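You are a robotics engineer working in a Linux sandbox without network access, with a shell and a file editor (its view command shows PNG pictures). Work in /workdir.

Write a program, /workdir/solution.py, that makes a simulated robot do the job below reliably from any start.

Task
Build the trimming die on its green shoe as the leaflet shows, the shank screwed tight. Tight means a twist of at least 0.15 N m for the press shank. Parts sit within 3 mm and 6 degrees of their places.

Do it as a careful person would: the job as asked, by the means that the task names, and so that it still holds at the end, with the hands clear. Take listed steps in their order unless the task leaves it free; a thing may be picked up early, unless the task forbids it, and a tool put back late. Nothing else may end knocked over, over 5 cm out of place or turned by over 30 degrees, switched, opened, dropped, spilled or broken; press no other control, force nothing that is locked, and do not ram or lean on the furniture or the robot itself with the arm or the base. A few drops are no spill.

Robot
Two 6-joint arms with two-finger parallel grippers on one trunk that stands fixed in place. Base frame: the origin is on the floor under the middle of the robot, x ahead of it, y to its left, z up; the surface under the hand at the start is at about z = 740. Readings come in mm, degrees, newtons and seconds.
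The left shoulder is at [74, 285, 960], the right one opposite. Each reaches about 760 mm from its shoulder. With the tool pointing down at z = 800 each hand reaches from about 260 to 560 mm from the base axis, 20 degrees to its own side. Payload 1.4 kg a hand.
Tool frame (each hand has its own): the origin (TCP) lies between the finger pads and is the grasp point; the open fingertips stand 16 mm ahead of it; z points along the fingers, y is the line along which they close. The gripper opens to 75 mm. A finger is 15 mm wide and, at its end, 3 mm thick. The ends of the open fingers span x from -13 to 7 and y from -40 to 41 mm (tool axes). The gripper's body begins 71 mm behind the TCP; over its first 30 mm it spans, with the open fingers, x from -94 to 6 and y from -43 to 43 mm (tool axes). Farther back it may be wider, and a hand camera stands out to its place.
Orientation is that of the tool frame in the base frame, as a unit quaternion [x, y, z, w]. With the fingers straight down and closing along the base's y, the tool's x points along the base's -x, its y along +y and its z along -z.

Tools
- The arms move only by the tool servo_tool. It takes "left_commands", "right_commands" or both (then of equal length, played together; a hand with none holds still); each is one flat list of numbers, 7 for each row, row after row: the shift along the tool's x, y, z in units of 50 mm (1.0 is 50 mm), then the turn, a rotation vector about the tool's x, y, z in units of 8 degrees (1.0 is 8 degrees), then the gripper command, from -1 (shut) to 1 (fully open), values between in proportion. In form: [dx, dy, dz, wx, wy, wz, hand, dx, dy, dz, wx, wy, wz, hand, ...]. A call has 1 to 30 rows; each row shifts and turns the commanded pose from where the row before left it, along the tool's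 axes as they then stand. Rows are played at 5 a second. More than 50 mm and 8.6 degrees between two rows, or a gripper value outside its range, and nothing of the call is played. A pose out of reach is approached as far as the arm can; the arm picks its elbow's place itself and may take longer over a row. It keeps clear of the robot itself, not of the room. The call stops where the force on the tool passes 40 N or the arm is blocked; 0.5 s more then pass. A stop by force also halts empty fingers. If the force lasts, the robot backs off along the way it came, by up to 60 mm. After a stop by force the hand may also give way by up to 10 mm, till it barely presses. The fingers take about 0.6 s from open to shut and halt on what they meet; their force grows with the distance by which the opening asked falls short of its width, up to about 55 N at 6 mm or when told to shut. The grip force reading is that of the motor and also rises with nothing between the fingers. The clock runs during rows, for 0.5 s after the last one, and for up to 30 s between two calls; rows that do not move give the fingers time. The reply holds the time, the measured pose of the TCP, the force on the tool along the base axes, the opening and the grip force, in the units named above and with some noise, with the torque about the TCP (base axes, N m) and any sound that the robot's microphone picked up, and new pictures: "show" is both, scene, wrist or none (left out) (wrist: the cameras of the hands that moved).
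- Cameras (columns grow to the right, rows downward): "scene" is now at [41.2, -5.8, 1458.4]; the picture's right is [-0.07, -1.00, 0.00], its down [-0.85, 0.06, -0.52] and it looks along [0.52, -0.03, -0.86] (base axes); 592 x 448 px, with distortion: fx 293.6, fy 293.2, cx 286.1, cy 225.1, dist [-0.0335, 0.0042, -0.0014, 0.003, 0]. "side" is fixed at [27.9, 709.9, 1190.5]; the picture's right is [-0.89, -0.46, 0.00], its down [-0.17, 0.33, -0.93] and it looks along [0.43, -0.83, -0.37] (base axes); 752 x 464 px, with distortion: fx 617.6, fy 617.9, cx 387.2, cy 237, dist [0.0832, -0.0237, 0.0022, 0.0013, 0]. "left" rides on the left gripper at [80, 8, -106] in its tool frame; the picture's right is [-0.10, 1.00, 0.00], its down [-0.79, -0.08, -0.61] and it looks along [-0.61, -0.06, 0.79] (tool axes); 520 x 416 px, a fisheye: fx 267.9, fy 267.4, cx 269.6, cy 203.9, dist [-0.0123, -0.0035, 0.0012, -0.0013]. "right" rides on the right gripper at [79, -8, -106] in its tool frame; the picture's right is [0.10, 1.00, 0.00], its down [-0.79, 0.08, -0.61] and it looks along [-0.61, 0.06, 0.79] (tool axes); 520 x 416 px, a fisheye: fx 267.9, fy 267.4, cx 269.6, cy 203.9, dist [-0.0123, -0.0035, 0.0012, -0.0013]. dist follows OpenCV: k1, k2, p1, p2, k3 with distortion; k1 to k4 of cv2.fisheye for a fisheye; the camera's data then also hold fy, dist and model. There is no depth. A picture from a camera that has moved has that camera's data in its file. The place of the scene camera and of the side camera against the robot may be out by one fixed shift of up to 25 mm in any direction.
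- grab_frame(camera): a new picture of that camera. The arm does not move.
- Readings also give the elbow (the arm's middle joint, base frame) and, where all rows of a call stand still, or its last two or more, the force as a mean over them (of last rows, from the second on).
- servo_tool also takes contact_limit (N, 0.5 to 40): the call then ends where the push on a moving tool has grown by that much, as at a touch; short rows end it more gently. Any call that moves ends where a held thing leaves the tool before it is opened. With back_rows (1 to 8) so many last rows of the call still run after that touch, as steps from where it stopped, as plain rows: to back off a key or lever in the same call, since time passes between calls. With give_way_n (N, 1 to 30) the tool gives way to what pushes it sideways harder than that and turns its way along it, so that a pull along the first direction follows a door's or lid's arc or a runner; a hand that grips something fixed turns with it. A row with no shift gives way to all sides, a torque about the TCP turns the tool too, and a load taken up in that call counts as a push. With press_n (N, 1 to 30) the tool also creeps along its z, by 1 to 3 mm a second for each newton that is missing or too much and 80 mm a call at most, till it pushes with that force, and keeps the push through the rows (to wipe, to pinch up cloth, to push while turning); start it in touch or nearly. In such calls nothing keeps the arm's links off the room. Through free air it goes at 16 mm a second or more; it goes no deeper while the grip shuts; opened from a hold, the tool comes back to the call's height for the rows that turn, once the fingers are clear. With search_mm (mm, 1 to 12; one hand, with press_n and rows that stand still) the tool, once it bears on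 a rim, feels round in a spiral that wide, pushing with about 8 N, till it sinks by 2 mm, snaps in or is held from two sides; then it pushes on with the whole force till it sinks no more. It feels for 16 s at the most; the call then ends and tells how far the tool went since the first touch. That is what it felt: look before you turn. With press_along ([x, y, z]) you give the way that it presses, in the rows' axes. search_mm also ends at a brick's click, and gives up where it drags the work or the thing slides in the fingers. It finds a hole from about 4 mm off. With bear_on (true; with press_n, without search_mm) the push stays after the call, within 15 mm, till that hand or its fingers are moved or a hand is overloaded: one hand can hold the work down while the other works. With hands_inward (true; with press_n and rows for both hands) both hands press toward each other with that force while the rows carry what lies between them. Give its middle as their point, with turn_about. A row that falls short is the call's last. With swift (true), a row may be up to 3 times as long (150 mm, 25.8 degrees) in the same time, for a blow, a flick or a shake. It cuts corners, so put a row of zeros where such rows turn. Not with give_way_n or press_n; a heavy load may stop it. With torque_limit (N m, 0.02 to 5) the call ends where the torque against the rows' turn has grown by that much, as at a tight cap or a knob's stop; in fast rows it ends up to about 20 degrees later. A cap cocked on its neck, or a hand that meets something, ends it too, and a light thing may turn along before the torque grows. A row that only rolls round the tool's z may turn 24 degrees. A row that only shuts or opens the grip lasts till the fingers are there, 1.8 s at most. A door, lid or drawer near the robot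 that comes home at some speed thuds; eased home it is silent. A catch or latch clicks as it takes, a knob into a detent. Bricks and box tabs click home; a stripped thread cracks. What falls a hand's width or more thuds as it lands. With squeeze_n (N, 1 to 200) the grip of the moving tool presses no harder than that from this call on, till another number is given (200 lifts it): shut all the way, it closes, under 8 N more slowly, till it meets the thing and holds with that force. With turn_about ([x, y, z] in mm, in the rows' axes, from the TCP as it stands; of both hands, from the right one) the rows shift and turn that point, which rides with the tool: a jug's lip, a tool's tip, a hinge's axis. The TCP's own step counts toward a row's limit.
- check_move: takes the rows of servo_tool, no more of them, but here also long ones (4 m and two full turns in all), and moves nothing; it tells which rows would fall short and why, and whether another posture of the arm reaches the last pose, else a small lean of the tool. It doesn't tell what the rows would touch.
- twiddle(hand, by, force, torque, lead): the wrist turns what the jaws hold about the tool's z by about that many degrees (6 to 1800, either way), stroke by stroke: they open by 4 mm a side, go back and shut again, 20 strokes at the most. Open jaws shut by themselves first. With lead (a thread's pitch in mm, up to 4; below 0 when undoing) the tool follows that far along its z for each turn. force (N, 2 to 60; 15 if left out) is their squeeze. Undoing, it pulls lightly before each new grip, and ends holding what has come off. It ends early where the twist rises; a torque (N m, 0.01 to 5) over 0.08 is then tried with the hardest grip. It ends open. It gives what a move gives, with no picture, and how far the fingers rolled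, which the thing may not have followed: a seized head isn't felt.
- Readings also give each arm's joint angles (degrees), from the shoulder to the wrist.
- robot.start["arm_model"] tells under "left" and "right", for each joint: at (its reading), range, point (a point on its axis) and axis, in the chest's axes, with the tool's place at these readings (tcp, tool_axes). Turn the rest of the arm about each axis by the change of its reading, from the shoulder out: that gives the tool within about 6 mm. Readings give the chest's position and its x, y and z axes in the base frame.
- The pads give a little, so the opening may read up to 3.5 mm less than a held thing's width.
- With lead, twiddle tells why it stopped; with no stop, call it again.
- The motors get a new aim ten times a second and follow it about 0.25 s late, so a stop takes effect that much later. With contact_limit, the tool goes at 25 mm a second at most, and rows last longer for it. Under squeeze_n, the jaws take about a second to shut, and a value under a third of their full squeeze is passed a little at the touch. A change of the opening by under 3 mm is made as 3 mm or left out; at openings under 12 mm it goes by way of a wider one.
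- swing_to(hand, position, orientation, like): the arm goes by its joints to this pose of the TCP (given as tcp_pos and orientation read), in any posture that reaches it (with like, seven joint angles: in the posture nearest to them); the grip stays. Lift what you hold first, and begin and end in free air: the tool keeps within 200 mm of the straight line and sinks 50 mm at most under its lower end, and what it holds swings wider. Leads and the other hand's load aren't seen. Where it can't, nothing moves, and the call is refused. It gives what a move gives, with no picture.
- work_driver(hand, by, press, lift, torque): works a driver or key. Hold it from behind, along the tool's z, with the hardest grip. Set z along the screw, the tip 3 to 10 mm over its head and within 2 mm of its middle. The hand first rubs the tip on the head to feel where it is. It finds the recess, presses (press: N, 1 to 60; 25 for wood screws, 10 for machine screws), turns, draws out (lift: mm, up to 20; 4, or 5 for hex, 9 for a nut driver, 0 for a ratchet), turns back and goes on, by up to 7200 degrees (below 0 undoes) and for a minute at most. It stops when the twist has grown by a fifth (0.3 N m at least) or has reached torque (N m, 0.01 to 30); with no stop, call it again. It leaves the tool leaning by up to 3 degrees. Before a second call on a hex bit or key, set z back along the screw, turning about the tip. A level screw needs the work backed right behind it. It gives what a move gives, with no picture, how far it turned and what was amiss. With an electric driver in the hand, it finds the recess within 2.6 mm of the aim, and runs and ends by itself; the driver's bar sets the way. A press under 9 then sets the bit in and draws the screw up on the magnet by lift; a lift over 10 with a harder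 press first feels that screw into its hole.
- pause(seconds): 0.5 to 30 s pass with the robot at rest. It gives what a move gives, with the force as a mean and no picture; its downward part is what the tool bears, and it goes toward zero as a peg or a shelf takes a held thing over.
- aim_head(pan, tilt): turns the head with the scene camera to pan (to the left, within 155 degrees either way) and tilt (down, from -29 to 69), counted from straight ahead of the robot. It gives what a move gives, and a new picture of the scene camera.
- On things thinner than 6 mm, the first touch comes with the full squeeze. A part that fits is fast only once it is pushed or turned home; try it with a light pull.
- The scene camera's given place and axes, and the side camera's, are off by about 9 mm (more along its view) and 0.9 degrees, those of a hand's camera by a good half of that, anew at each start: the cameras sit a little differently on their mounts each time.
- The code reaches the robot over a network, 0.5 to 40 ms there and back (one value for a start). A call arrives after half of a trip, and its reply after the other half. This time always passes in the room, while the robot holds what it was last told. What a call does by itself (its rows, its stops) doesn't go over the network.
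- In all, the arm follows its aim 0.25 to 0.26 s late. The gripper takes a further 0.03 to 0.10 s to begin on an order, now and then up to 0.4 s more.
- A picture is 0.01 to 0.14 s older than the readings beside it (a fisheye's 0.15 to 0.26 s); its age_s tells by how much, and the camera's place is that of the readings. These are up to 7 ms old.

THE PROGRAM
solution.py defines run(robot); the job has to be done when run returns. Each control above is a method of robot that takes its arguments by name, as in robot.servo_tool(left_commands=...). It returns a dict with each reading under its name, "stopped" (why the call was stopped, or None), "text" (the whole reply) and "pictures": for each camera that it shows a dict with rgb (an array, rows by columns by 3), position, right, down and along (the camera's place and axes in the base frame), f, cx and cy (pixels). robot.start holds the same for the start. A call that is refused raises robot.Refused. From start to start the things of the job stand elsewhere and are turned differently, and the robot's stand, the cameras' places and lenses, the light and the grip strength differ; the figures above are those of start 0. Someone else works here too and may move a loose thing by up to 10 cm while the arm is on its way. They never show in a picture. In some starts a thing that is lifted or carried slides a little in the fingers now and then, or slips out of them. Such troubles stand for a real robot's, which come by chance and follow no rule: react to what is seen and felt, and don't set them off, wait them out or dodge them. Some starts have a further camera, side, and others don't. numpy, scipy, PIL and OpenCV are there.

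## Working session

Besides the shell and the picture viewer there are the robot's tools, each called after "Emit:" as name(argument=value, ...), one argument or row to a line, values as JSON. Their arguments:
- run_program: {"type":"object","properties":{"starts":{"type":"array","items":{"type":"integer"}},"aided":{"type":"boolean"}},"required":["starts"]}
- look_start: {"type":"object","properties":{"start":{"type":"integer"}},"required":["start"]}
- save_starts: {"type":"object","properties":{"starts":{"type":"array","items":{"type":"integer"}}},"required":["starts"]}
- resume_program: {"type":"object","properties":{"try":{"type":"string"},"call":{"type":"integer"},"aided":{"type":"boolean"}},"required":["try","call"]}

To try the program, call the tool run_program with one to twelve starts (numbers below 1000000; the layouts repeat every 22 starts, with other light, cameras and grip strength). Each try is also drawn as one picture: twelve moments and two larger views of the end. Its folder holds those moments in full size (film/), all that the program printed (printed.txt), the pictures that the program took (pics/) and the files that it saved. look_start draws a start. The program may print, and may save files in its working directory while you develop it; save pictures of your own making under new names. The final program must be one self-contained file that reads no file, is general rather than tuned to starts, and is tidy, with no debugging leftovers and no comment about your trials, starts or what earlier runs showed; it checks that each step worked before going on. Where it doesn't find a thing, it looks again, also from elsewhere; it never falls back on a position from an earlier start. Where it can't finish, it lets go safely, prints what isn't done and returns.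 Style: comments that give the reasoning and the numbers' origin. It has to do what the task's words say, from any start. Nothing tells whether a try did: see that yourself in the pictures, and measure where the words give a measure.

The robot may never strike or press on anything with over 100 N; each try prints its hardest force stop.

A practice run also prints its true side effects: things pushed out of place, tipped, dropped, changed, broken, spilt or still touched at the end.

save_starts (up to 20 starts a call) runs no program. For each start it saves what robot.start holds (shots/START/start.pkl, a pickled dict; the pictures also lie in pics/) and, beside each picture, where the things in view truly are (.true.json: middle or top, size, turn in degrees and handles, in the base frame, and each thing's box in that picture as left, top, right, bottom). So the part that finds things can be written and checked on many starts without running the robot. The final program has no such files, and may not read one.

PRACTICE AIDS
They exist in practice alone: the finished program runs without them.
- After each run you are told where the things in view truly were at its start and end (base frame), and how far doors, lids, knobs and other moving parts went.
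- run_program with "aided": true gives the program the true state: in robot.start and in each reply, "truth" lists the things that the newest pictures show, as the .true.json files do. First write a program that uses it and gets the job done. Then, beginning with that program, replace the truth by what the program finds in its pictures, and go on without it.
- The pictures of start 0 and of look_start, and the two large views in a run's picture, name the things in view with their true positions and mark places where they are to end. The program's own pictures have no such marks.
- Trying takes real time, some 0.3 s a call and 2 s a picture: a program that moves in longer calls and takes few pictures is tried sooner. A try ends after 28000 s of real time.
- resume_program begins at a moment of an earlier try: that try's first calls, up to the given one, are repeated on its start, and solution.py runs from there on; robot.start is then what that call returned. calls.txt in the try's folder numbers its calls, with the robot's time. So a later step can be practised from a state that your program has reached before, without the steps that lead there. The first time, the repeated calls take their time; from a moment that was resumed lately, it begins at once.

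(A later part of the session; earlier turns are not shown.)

```bash
cd /workdir && ls -la . src dev && wc -l src/*.py
```

```text
.:
total 60
drwxr-xr-x 11 agent agent 4096 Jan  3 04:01 .
drwxr-xr-x 22 root  root  4096 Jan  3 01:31 ..
drwxr-xr-x  2 agent agent 4096 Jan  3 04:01 __pycache__
-rw-r--r--  1 agent agent  482 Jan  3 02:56 build.py
-rw-r--r--  1 agent agent  362 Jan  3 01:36 common.py
drwxr-xr-x  3 agent agent 4096 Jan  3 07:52 dev
drwxr-xr-x  3 agent agent 4096 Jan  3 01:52 lib
drwxr-xr-x  2 agent agent 4096 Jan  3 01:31 pics
drwxr-xr-x 52 agent agent 4096 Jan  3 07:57 runs
drwxr-xr-x 28 agent agent 4096 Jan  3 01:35 shots
-rw-r--r--  1 agent agent  116 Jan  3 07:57 solution.py
drwxr-xr-x  2 agent agent 4096 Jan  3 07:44 src
drwxr-xr-x  3 agent agent 4096 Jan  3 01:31 start0
drwxr-xr-x  2 agent agent 4096 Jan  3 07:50 tmp

dev:
total 156
drwxr-xr-x  3 agent agent  4096 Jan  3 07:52 .
drwxr-xr-x 11 agent agent  4096 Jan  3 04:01 ..
drwxr-xr-x  2 agent agent  4096 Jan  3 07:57 __pycache__
-rw-r--r--  1 agent agent  2249 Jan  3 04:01 ck.py
-rw-r--r--  1 agent agent  4052 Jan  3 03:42 data.py
-rw-r--r--  1 agent agent  4788 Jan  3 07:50 e1.py
-rw-r--r--  1 agent agent  1740 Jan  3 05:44 e2.py
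-rw-r--r--  1 agent agent   744 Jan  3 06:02 e3.py
-rw-r--r--  1 agent agent   784 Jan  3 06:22 e4.py
-rw-r--r--  1 agent agent  1288 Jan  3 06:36 e5.py
-rw-r--r--  1 agent agent   705 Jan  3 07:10 e6.py
-rw-r--r--  1 agent agent   832 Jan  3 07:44 e7.py
-rw-r--r--  1 agent agent  2889 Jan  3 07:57 e8.py
-rw-r--r--  1 agent agent   765 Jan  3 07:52 e9.py
-rw-r--r--  1 agent agent   441 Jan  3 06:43 ed.py
-rw-r--r--  1 agent agent  2442 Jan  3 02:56 harness.py
-rw-r--r--  1 agent agent   487 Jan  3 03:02 mont.py
-rw-r--r--  1 agent agent    15 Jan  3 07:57 resume.txt
-rw-r--r--  1 agent agent   513 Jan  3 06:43 show.py
-rw-r--r--  1 agent agent 64649 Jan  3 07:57 sol.py
-rw-r--r--  1 agent agent  2451 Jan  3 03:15 survey.py
-rw-r--r--  1 agent agent  1718 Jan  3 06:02 tr.py
-rw-r--r--  1 agent agent   893 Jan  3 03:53 tw.py

src:
total 88
drwxr-xr-x  2 agent agent  4096 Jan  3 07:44 .
drwxr-xr-x 11 agent agent  4096 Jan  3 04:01 ..
-rw-r--r--  1 agent agent  8974 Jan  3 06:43 a_geom.py
-rw-r--r--  1 agent agent 14990 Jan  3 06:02 b_vision.py
-rw-r--r--  1 agent agent 15262 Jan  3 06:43 c_arm.py
-rw-r--r--  1 agent agent  4825 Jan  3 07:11 d_space.py
-rw-r--r--  1 agent agent  6950 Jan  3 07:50 e_parts.py
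-rw-r--r--  1 agent agent  1312 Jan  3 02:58 f_find.py
-rw-r--r--  1 agent agent  3199 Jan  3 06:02 g_plan.py
-rw-r--r--  1 agent agent  9123 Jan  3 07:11 h_job.py
  256 src/a_geom.py
  305 src/b_vision.py
  285 src/c_arm.py
   92 src/d_space.py
  119 src/e_parts.py
   26 src/f_find.py
   65 src/g_plan.py
  189 src/h_job.py
 1337 total
```

```bash
cd /workdir && cat src/a_geom.py src/b_vision.py
```

```text
import math

import cv2
import numpy as np
from scipy.spatial import ConvexHull
from scipy.spatial.transform import Rotation

cv2.setNumThreads(1)

# ---------------------------------------------------------------------------
# Poses. Lengths are in mm and angles in degrees unless a name says otherwise.
# A pose is a 4 x 4 matrix; most helpers also take stacks of them.
# ---------------------------------------------------------------------------

UP = np.array([0.0, 0.0, 1.0])


def norm(v):
    return np.linalg.norm(v, axis=-1)


def unit(v):
    v = np.asarray(v, float)
    return v / (norm(v)[..., None] + 1e-12)


def shift(x=0.0, y=0.0, z=0.0):
    x, y, z = np.broadcast_arrays(x, y, z)
    T = np.zeros(x.shape + (4, 4)) + np.eye(4)
    T[..., 0, 3], T[..., 1, 3], T[..., 2, 3] = x, y, z
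    return T


def about(axis, degrees):
    a = np.radians(degrees)
    i, j = (axis + 1) % 3, (axis + 2) % 3
    T = np.zeros(np.shape(a) + (4, 4)) + np.eye(4)
    T[..., i, i] = T[..., j, j] = np.cos(a)
    T[..., j, i] = np.sin(a)
    T[..., i, j] = -np.sin(a)
    return T


def rx(degrees):
    return about(0, degrees)


def ry(degrees):
    return about(1, degrees)


def rz(degrees):
    return about(2, degrees)


def pose(R, p):
    T = np.eye(4)
    T[:3, :3], T[:3, 3] = R, p
    return T


def moved_to(T, p):
    """The same orientation at another place."""
    T = np.array(T)
    T[..., :3, 3] = p
    return T


def inv(T):
    out = np.array(T)
    out[..., :3, :3] = np.swapaxes(T[..., :3, :3], -1, -2)
    out[..., :3, 3] = -(T[..., None, :3, 3] @ T[..., :3, :3])[..., 0, :]
    return out


def carry(T, points):
    """Points (n x 3, or a single one) carried by a pose or by each of a stack."""
    points = np.asarray(points, float)
    if points.ndim == 1:
        return T[..., :3, :3] @ points + T[..., :3, 3]
    return points @ np.swapaxes(T[..., :3, :3], -1, -2) + T[..., None, :3, 3]


def step_pose(d):
    """The pose for six numbers: a shift and a rotation vector in radians."""
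    return pose(cv2.Rodrigues(np.array(d[3:], float))[0], d[:3])


def step_of(T):
    return np.r_[T[:3, 3], Rotation.from_matrix(T[:3, :3]).as_rotvec()]


def step_in(T):
    """The 6 x 6 matrix that restates a small step of frame T in T's parent frame."""
    R = T[:3, :3]
    return np.block([[R, np.cross(T[:3, 3], R.T).T], [np.zeros((3, 3)), R]])


def angle(a, b):
    return np.degrees(np.arccos(np.clip(np.sum(unit(a) * unit(b), -1), -1, 1)))


def heading(v):
    return np.degrees(np.arctan2(v[..., 1], v[..., 0]))


def turn_onto(a, b):
    """The shortest turn that takes direction a to direction b."""
    axis = np.cross(a, b)
    return step_pose(np.r_[0, 0, 0, unit(axis) * math.radians(angle(a, b))])


# ---------------------------------------------------------------------------
# Arm kinematics. The link lengths are those of robot.start["arm_model"] with the
# joints set to right angles; the two arms mirror each other (side is +1 or -1).
# ---------------------------------------------------------------------------

SIDES = {"left": 1, "right": -1}
JOINT_RANGE = np.array([[-148, 173], [-88, 118], [2, 175], [-88, 88], [2, 178], [-118, 118]], float)
UPPER_ARM, FOREARM, WRIST_DROP = 264.0, (245.0, 60.0), 74.0
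WRIST = np.array([-44.0, 0.0, -166.3])  # where the last two axes cross, in the tool frame
DOWN = np.diag([-1.0, 1.0, -1.0, 1.0])  # fingers down, the camera on the robot's side


def arm_base(side):
    return np.array([60.0, 300.0 * side, 960.0])


def links(side, q):
    """The frames after each of the six joints, then the tool's."""
    q = np.moveaxis(np.asarray(q, float), -1, 0)
    F = [shift(*arm_base(side)) @ rz(-side * q[0])]
    F.append(F[-1] @ shift(20) @ ry(q[1]))
    F.append(F[-1] @ shift(z=UPPER_ARM) @ ry(q[2] - 90))
    F.append(F[-1] @ shift(FOREARM[0], 0, FOREARM[1]) @ ry(q[3] - 90))
    F.append(F[-1] @ shift(z=-WRIST_DROP) @ rx(side * (q[4] - 90)))
    F.append(F[-1] @ rz(side * q[5]))
    F.append(F[-1] @ shift(*WRIST) @ DOWN)
    return F


def tool_pose(side, q):
    return links(side, q)[-1]


def joint_axes(side, F):
    return np.array([-side * F[0][:3, 2], F[1][:3, 1], F[2][:3, 1], F[3][:3, 1],
                     side * F[4][:3, 0], side * F[5][:3, 2]])


def jacobian(side, q):
    """The tool's step, in its own axes, for one degree of each joint."""
    F = links(side, q)
    axes, R = joint_axes(side, F), F[6][:3, :3]
    levers = F[6][:3, 3] - np.array([f[:3, 3] for f in F[:6]])
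    return np.radians(np.c_[np.cross(axes, levers) @ R, axes @ R].T)


# The links' weights as (link, newtons, middle), from the pushes at which each joint's play flips.
LINK_WEIGHTS = ((1, 12.8, (0, 0, 132)), (2, 9.8, (120, 0, 50)), (3, 3.9, (0, 0, -55)),
                (4, 3.4, (0, 0, -20)), (5, 11.5, (0, 0, -80)))


def joint_torques(side, q, weights):
    """N m on each joint from forces that pull straight down."""
    F = links(side, q)
    axes, origins, torque = joint_axes(side, F), np.array([f[:3, 3] for f in F[:6]]), np.zeros(6)
    for link, newtons, middle in weights:
        lever = (carry(F[link], middle) - origins) / 1000
        torque[:link + 1] += newtons * (lever[:, 0] * axes[:, 1] - lever[:, 1] * axes[:, 0])[:link + 1]
    return torque


def joints_for(side, T):
    """Joint angles for tool poses, elbow up; NaN where the wrist is out of reach."""
    W = carry(T, WRIST) - arm_base(side)
    swing = heading(W)
    R = rz(-swing) @ T @ DOWN  # what is left is a pitch, a sideways tilt and a roll
    pitch = np.arctan2(R[..., 0, 2], R[..., 2, 2])
    tilt = np.arcsin(np.clip(-R[..., 1, 2], -1, 1))
    roll = np.arctan2(R[..., 1, 0], R[..., 1, 1])
    r = norm(W[..., :2]) - 20 + WRIST_DROP * np.sin(pitch)
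    z = W[..., 2] + WRIST_DROP * np.cos(pitch)
    a, b, c = UPPER_ARM, math.hypot(*FOREARM), np.hypot(r, z)
    with np.errstate(invalid="ignore"):
        shoulder = np.arctan2(r, z) - np.arccos((a * a + c * c - b * b) / (2 * a * c))
        elbow = np.pi - np.arccos((a * a + b * b - c * c) / (2 * a * b)) + math.atan2(FOREARM[1], FOREARM[0])
    rest = np.degrees([shoulder, elbow, pitch - shoulder - elbow + np.pi, np.pi / 2 + side * tilt, side * roll])
    return np.stack([-side * swing, *rest], -1)


def joint_room(q):
    """Degrees left to the nearest joint stop. An elbow under 26 degrees is all but straight."""
    room = np.minimum(q - JOINT_RANGE[:, 0], JOINT_RANGE[:, 1] - q).min(-1)
    return np.nan_to_num(np.minimum(room, (q[..., 2] - 26) / 2), nan=-99.0)


# ---------------------------------------------------------------------------
# Convex solids, as rows of planes (normal, offset). They serve for both
# clearance and line of sight, and all have FACES rows so that they stack.
# ---------------------------------------------------------------------------

FACES = 14


def solid(planes):
    return np.resize(np.array(planes, float), (FACES, 4))


def box(x, y, z):
    """x, y and z are (low, high) pairs."""
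    return solid([(-1, 0, 0, x[0]), (1, 0, 0, -x[1]), (0, -1, 0, y[0]), (0, 1, 0, -y[1]),
                  (0, 0, -1, z[0]), (0, 0, 1, -z[1])])


def drum(a, z, b=None, x=0.0, y=0.0):
    """An upright round (or, with b, elliptic) prism."""
    t = np.arange(FACES - 2) * 2 * np.pi / (FACES - 2)
    c, s = np.cos(t), np.sin(t)
    reach = 0.985 * np.hypot(a * c, (b or a) * s) + x * c + y * s
    return solid(np.r_[np.c_[c, s, 0 * t, -reach], [(0, 0, -1, z[0]), (0, 0, 1, -z[1])]])


def hull(points):
    return solid(np.unique(ConvexHull(points).equations.round(4), axis=0))


def placed(T, solids):
    return np.asarray(solids) @ inv(T)


def distance_to(solids, points):
    """Signed distance from each point to the nearest solid (a little short near corners)."""
    flat = np.reshape(points, (-1, 3)).astype(np.float32)
    best = np.full(len(flat), 1e3, np.float32)
    if len(solids) and len(flat):
        low, high = flat.min(0), flat.max(0)
        apart = (solids[..., :3] @ ((low + high) / 2) + solids[..., 3]
                 - abs(solids[..., :3]) @ ((high - low) / 2)).max(1)
        for planes in solids[apart < 60].astype(np.float32):
            np.minimum(best, (planes[:, :3] @ flat.T + planes[:, 3:]).max(0), out=best)
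    return best.reshape(np.shape(points)[:-1])


def hidden(solids, eye, points, grow=-0.4):
    """Whether a solid, grown by that much, stands between the eye and each point."""
    if not len(solids):
        return np.zeros(len(points), bool)
    solids = solids.astype(np.float32)
    at_eye = (solids[..., :3] @ eye + solids[..., 3] - grow).astype(np.float32)[..., None]
    at_point = solids[..., :3] @ points.T.astype(np.float32) + solids[..., 3:] - np.float32(grow)
    with np.errstate(divide="ignore", invalid="ignore"):
        crossing = at_eye / (at_eye - at_point)
    enter = np.where(at_eye > 0, np.where(at_point > 0, 2, crossing), 0).max(1)
    leave = np.where((at_eye <= 0) & (at_point > 0), crossing, 1).min(1)
    return (enter < leave).any(0)
# ---------------------------------------------------------------------------
# Shapes and their edges in a picture
# ---------------------------------------------------------------------------

SHARP, SMOOTH, RIM = 0, 1, 2  # a corner between two faces, a line on a round wall, a hole's rim


def oval(a, b=None, x=0.0, y=0.0, start=0.0, end=360.0):
    t = np.radians(np.arange(start, end, math.copysign(10, end - start)))
    return np.c_[x + a * np.cos(t), y + (b or a) * np.sin(t)]


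def oblong(x, y):
    return np.array([(x[0], y[0]), (x[1], y[0]), (x[1], y[1]), (x[0], y[1])], float)


def edge_rows(points, along, one, other, kind):
    """Edge samples: point, direction, the normals of the two faces that meet there, kind."""
    columns = [np.broadcast_to(c, np.shape(points)) for c in (points, along, one, other)]
    return np.c_[(*columns, np.full(len(points), kind))]


def prism(outline, z, hole=False, step=4.0):
    """The edge samples of an anticlockwise outline that is extruded over z = (low, high)."""
    corners = np.c_[outline, np.zeros(len(outline))]
    sides = np.roll(corners, -1, 0) - corners
    ends = np.cumsum(norm(sides))
    along = unit(sides)
    out = np.cross(along, UP) * (-1 if hole else 1)
    count = max(14, round(ends[-1] / step))
    s = (np.arange(count) + 0.5) * ends[-1] / count
    k = np.searchsorted(ends, s)
    points = corners[k] + sides[k] + along[k] * (s - ends[k])[:, None]
    rows = [edge_rows(points + UP * level, along[k], UP * facing, out[k], RIM if hole else SHARP)
            for level, facing in zip(z, (-1, 1))]
    count = 0 if hole else round((z[1] - z[0]) / step)
    levels = z[0] + (np.arange(count) + 0.5) * (z[1] - z[0]) / max(count, 1)
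    for i, corner in enumerate(corners):
        kind = SMOOTH if angle(out[i - 1], out[i]) < 35 else SHARP
        rows.append(edge_rows(corner + UP * levels[:, None], UP, out[i - 1], out[i], kind))
    return np.vstack(rows)


def turned(profile, bores=(0, 0)):
    """A turned part from its outline of (radius, z), bottom to top, and the bores in its two ends."""
    profile = np.array(profile, float)
    faces = np.vstack([(0, -1), unit(np.diff(profile, axis=0))[:, ::-1] * (1, -1), (0, 1)])
    around = lambda r, z, degrees: carry(rz(degrees), (r, 0, z))
    rows, solids = [], []
    for (r, z), one, other in zip(profile, faces, faces[1:]):
        t = np.arange(0, 360, 15.0)
        rows.append(edge_rows(around(r, z, t), around(1, 0, t + 90), around(*one, t), around(*other, t), SHARP))
    for a, b, face in zip(profile, profile[1:], faces[1:]):
        if b[1] > a[1]:
            t, count = np.arange(0, 360, 10.0), math.ceil((b[1] - a[1]) / 3.5)
            solids.append(drum(min(a[0], b[0]), (a[1], b[1])))
            rows += [edge_rows(around(*(a + (b - a) * (k + 0.5) / count), t), around(*unit(b - a), t),
                               around(*face, t - 5), around(*face, t + 5), SMOOTH) for k in range(count)]
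    for r, z, facing in zip(bores, profile[[0, -1], 1], (-1, 1)):
        if r:
            t = np.arange(0, 360, 20.0)
            rows.append(edge_rows(around(r, z, t), around(1, 0, t + 90), UP * facing, around(-1, 0, t), RIM))
    return Shape(rows, solids)


class Shape:
    def __init__(self, edges, solids):
        self.edges, self.solids = np.vstack(edges), np.reshape(solids, (-1, FACES, 4))

    def seen_from(self, eye):
        """The samples that face an eye (in the shape's frame), and which of them are outline."""
        e = self.edges
        sight = unit(eye - e[:, :3])
        one, other = (sight * e[:, 6:9]).sum(1) > 0, (sight * e[:, 9:12]).sum(1) > 0
        seen = np.choose(e[:, 12].astype(int), [one | other, one != other, one])
        seen[seen] = ~hidden(self.solids, eye, e[seen, :3])
        return e[seen], ((one != other) & (e[:, 12] != RIM))[seen]


class Shot:
    """A picture, its lens and its camera's pose T (x to the right, y down, z along the view)."""

    def __init__(self, picture, T=None):
        self.picture, self.rgb = picture, picture["rgb"]
        self.focus = np.array([picture["f"], picture.get("fy", picture["f"])])
        self.centre = np.array([picture["cx"], picture["cy"]])
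        self.dist = np.asarray(picture.get("dist", np.zeros(5)), float)
        self.fisheye = picture.get("model") == "fisheye"
        axes = np.c_[picture["right"], picture["down"], picture["along"]]
        self.T = pose(Rotation.from_matrix(axes).as_matrix(), picture["position"]) if T is None else T
        self.free = np.zeros(self.rgb.shape[:2], np.uint8)  # pixels that show the room
        self.free[3:-3, 3:-3] = 1
        self.fields = {}

    def lens(self, P):
        k = self.dist
        if self.fisheye:
            r = np.hypot(P[..., 0], P[..., 1]) + 1e-9
            t = np.arctan2(r, P[..., 2])
            s = np.minimum(t * t, 2.0)
            m = P[..., :2] * (t * (1 + s * (k[0] + s * (k[1] + s * (k[2] + s * k[3])))) / r)[..., None]
        else:
            m = P[..., :2] / np.maximum(P[..., 2:], 1e-3)
            s = np.minimum((m * m).sum(-1, keepdims=True), 3.0)
            m = m * (1 + s * (k[0] + s * (k[1] + s * k[4])) + 2 * m @ k[3:1:-1, None]) + s * k[3:1:-1]
        return m * self.focus + self.centre

    def pixel(self, points):
        return self.lens(carry(inv(self.T), points))

    def ray(self, uv):
        """Directions in the room for pixels, by iterating the lens."""
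        m = (np.asarray(uv, float) - self.centre) / self.focus
        guess = m.copy()
        for _ in range(6):
            t = norm(guess)[..., None] + 1e-9
            v = np.concatenate([guess * np.sin(t) / t, np.cos(t)] if self.fisheye else [guess, t / t], -1)
            guess += m - (self.lens(v) - self.centre) / self.focus
        return unit(v) @ self.T[:3, :3].T

    def on_level(self, uv, z):
        v = self.ray(uv)
        return self.T[:3, 3] + v * ((z - self.T[2, 3]) / v[..., 2])[..., None]

    def field(self, blur):
        """Edge direction as (cos 2a, sin 2a), times a strength that saturates at 3 % a pixel."""
        if blur not in self.fields:
            if blur:
                self.fields[blur] = cv2.GaussianBlur(self.field(0), (0, 0), blur)
            else:
                light = np.log(cv2.GaussianBlur(self.rgb.astype(np.float32), (0, 0), 0.8) + 25)
                gx, gy = cv2.Sobel(light, -1, 1, 0) / 8, cv2.Sobel(light, -1, 0, 1) / 8
                xx, yy, xy = (np.einsum("ijk,ijk->ij", a, b) for a, b in ((gx, gx), (gy, gy), (gx, gy)))
                self.fields[0] = np.dstack([xx - yy, 2 * xy]) * (self.free / (xx + yy + 0.03 ** 2))[..., None]
        return self.fields[blur]

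    def agreement(self, uv, normals, blur):
        """1 where the picture has an edge with that normal, -1 where it has one across it."""
        f, x, y = sample(self.field(blur), uv), normals[..., 0], normals[..., 1]
        return f[..., 0] * (x * x - y * y) + f[..., 1] * 2 * x * y

    def nearest_edges(self, uv, normals, reach):
        """Along each normal: the offset of the best edge within reach (pixels), and its contrast."""
        offsets = np.arange(-reach - 1, reach + 1.01, 0.5)
        line = uv[:, None] + normals[:, None] * offsets[:, None]
        along = (normals[:, ::-1] * (-1, 1))[:, None]
        if "float" not in self.fields:
            self.fields["float"] = self.rgb.astype(np.float32)
        profile = sum(sample(self.fields["float"], line + k * along) for k in (-1, 0, 1)) / 3
        profile /= profile.mean(1, keepdims=True) + 25
        slope, offsets = norm(profile[:, 2:] - profile[:, :-2]), offsets[1:-1]
        before, here, after = slope[:, :-2], slope[:, 1:-1], slope[:, 2:]
        peaks = np.where((here >= before) & (here > after), here, 0)
        k = (np.sqrt(peaks) * np.exp(-0.8 * (offsets[1:-1] / reach) ** 2)).argmax(1)
        a, b, c, peak = (v[np.arange(len(uv)), k] for v in (before, here, after, peaks))
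        return offsets[k + 1] + np.clip((a - c) / (4 * (a - 2 * b + c) - 1e-9), -0.5, 0.5), peak


def sample(image, uv):
    uv = np.asarray(uv, np.float32)
    if not uv.size:
        return np.zeros(uv.shape[:-1] + image.shape[2:], image.dtype)
    grid = uv.reshape(-1, uv.shape[-2], 2)
    return cv2.remap(image, grid, None, cv2.INTER_LINEAR).reshape(uv.shape[:-1] + image.shape[2:])


class Sight:
    """The edges of a shape at pose T as a shot would show them, less what is covered."""

    def __init__(self, shot, shape, T, blockers=()):
        self.shot, eye = shot, shot.T[:3, 3]
        edges, outline = shape.seen_from(carry(inv(T), eye))
        points = carry(T, edges[:, :3])
        seen = sample(shot.free, shot.pixel(points)) > 0
        seen[seen] = ~hidden(in_the_way(blockers, eye, points), eye, points[seen], grow=1.0)
        self.share = seen.mean() if len(seen) else 0.0
        self.edges, self.outline = edges[seen], outline[seen]
        self.place(T)

    def project(self, T, every=1):
        """Pixels and outward normals of the samples, for a pose or a stack of poses."""
        e, to_camera = self.edges[::every], inv(self.shot.T) @ T
        uv = self.shot.lens(carry(to_camera, e[:, :3]))
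        along = unit(self.shot.lens(carry(to_camera, e[:, :3] + e[:, 3:6])) - uv)
        return uv, along[..., ::-1] * (1, -1)

    def place(self, T):
        """Also works out how far each sample moves along its normal for a step of the shape."""
        self.T, points = T, self.edges[:, :3]
        self.uv, normals = self.project(T)
        nudged = self.shot.pixel(carry(T, points + 0.1 * np.eye(3)[:, None]))
        gradient = ((nudged - self.uv) * normals).sum(-1).T / 0.1
        outward = self.edges[:, 9:12] + self.edges[:, 6:9] * (self.edges[:, 12:13] != RIM)
        sign = np.where((gradient * outward).sum(1, keepdims=True) < 0, -1, 1)
        self.normals, self.slopes = normals * sign, np.c_[gradient, np.cross(points, gradient)] * sign


def in_the_way(solids, eye, points):
    """Those solids that come near the lines from the eye to a bunch of points."""
    if not len(solids) or not len(points):
        return ()
    middle = points.mean(0)
    line = np.linspace(middle, eye, 24)
    apart = (solids[..., :3] @ line.T + solids[..., 3:]).max(1).min(1)
    return solids[apart < norm(points - middle).max() + norm(eye - middle) / 46 + 2]


def spread(*sigmas):
    """The covariance of a step, from three sigmas in mm and three in degrees."""
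    return np.diag((np.array(sigmas) * np.repeat([1, np.pi / 180], 3)) ** 2 + 1e-12)


def steps_poses(d):
    T = shift(*d[:, :3].T)
    T[:, :3, :3] = Rotation.from_rotvec(d[:, 3:]).as_matrix()
    return T


class Fit:
    """A shape fitted to one shot, beginning with a pose T that is as uncertain as cov.

    What the picture tells is kept as rows @ step = values with unit noise, where step leads
    from T to the true pose; Kalman filters take it in that form.
    """

    def __init__(self, shot, shape, T, cov, blockers=()):
        self.T, self.score, self.count, self.share = T, 0.0, 0, 0.0
        self.rows, self.values = np.zeros((0, 6)), np.zeros(0)
        sight = Sight(shot, shape, T, blockers)
        if len(sight.edges) < 10:
            return
        for step in self.first_guesses(sight, cov):
            self.refine(Sight(shot, shape, T @ step_pose(step), blockers), T, cov, step)

    @staticmethod
    def first_guesses(sight, cov):
        """Tries poses about 2 pixels apart, out to 2.5 sigma, on the blurred edge field."""
        root = np.linalg.cholesky(cov + 1e-12 * np.eye(6))
        _, pixels, ways = np.linalg.svd(sight.slopes @ root / math.sqrt(len(sight.edges)), full_matrices=False)
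        if pixels[0] < 0.8:
            return [np.zeros(6)]
        count = int(np.clip(np.prod(np.maximum(2.5 * pixels, 1)), 40, 8000))
        tries = np.random.default_rng(0).uniform(-2.5, 2.5, (count, 6)) * (pixels > 0.4)
        tries[0] = 0
        steps = tries @ ways @ root.T
        every = max(1, len(sight.edges) // 70)
        blur = 1.5 if count < 8000 else 2.5
        scores = np.concatenate([sight.shot.agreement(*sight.project(sight.T @ steps_poses(part), every), blur).mean(1)
                                 for part in np.array_split(steps, count // 1000 + 1)])
        scores -= 0.004 * (tries ** 2).sum(1)
        best = []
        for _ in range(2 + count // 2000):
            k = scores.argmax()
            best.append(steps[k])
            scores[norm((tries - tries[k]) * pixels) < 2] = -9
        return best

    def refine(self, sight, T, cov, step):
        if len(sight.edges) < 10:
            return
        # Neighbouring samples share their errors: count no more than 60 of them, at 0.35 pixels.
        trust = min(1.0, 60 / len(sight.edges)) / 0.35 ** 2
        prior = np.linalg.inv(cov + 1e-12 * np.eye(6))
        for reach in (4, 3, 2, 2):
            offsets, contrast = sight.shot.nearest_edges(sight.uv, sight.normals, reach)
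            J, wanted = sight.slopes, offsets + sight.slopes @ step
            for tolerance in (0.6 * reach, 0.4 * reach, 0.3 * reach):
                weights = trust * np.clip(contrast / 0.06, 0, 1) ** 2 / (1 + ((wanted - J @ step) / tolerance) ** 2) ** 2
                step = np.linalg.solve((J.T * weights) @ J + prior, (J.T * weights) @ wanted)
            sight.place(T @ step_pose(step))
        near = np.exp(-((wanted - J @ step) / 1.0) ** 2) * (contrast > 0)
        score = np.mean(near * np.maximum(sight.shot.agreement(sight.uv, sight.normals, 0), 0))
        score -= 0.002 * step @ prior @ step
        if score > self.score:
            factor = np.linalg.qr(np.c_[J, wanted] * np.sqrt(weights)[:, None], mode="r")[:6]
            self.rows, self.values = factor[:, :6], factor[:, 6]
            self.T, self.score, self.count, self.share, self.sight = sight.T, score, len(J), sight.share, sight


def kalman(P, H, values, noise):
    """The correction of a state with covariance P, its new covariance, and the surprise (chi squared)."""
    S = H @ P @ H.T + noise
    gain = np.linalg.solve(S, H @ P).T
    P = P - gain @ H @ P
    return gain @ values, (P + P.T) / 2, values @ np.linalg.solve(S, values)


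def locate(shots, shape, T, cov, blockers=(), noise=(0.4, 0.4, 0.4, 0.1, 0.1, 0.1)):
    """A shape's pose from several shots, one after the other; with its covariance and each fit's score."""
    scores = []
    for shot in shots:
        between = step_in(inv(T) @ moved_to(shot.T, T[:3, 3]))
        wobble = between @ spread(*noise) @ between.T
        fit = Fit(shot, shape, T, cov + wobble, blockers)
        scores.append(fit.score if fit.count else np.nan)
        if fit.score > 0.2:
            step, cov, _ = kalman(cov, fit.rows, fit.values, np.eye(6) + fit.rows @ wobble @ fit.rows.T)
            T = T @ step_pose(step)
    return T, cov, np.array(scores)


def in_frame(T, cov):
    """A covariance that is given along the room's axes, restated along those of pose T."""
    turn = step_in(inv(moved_to(T, 0)))
    return turn @ cov @ turn.T
```

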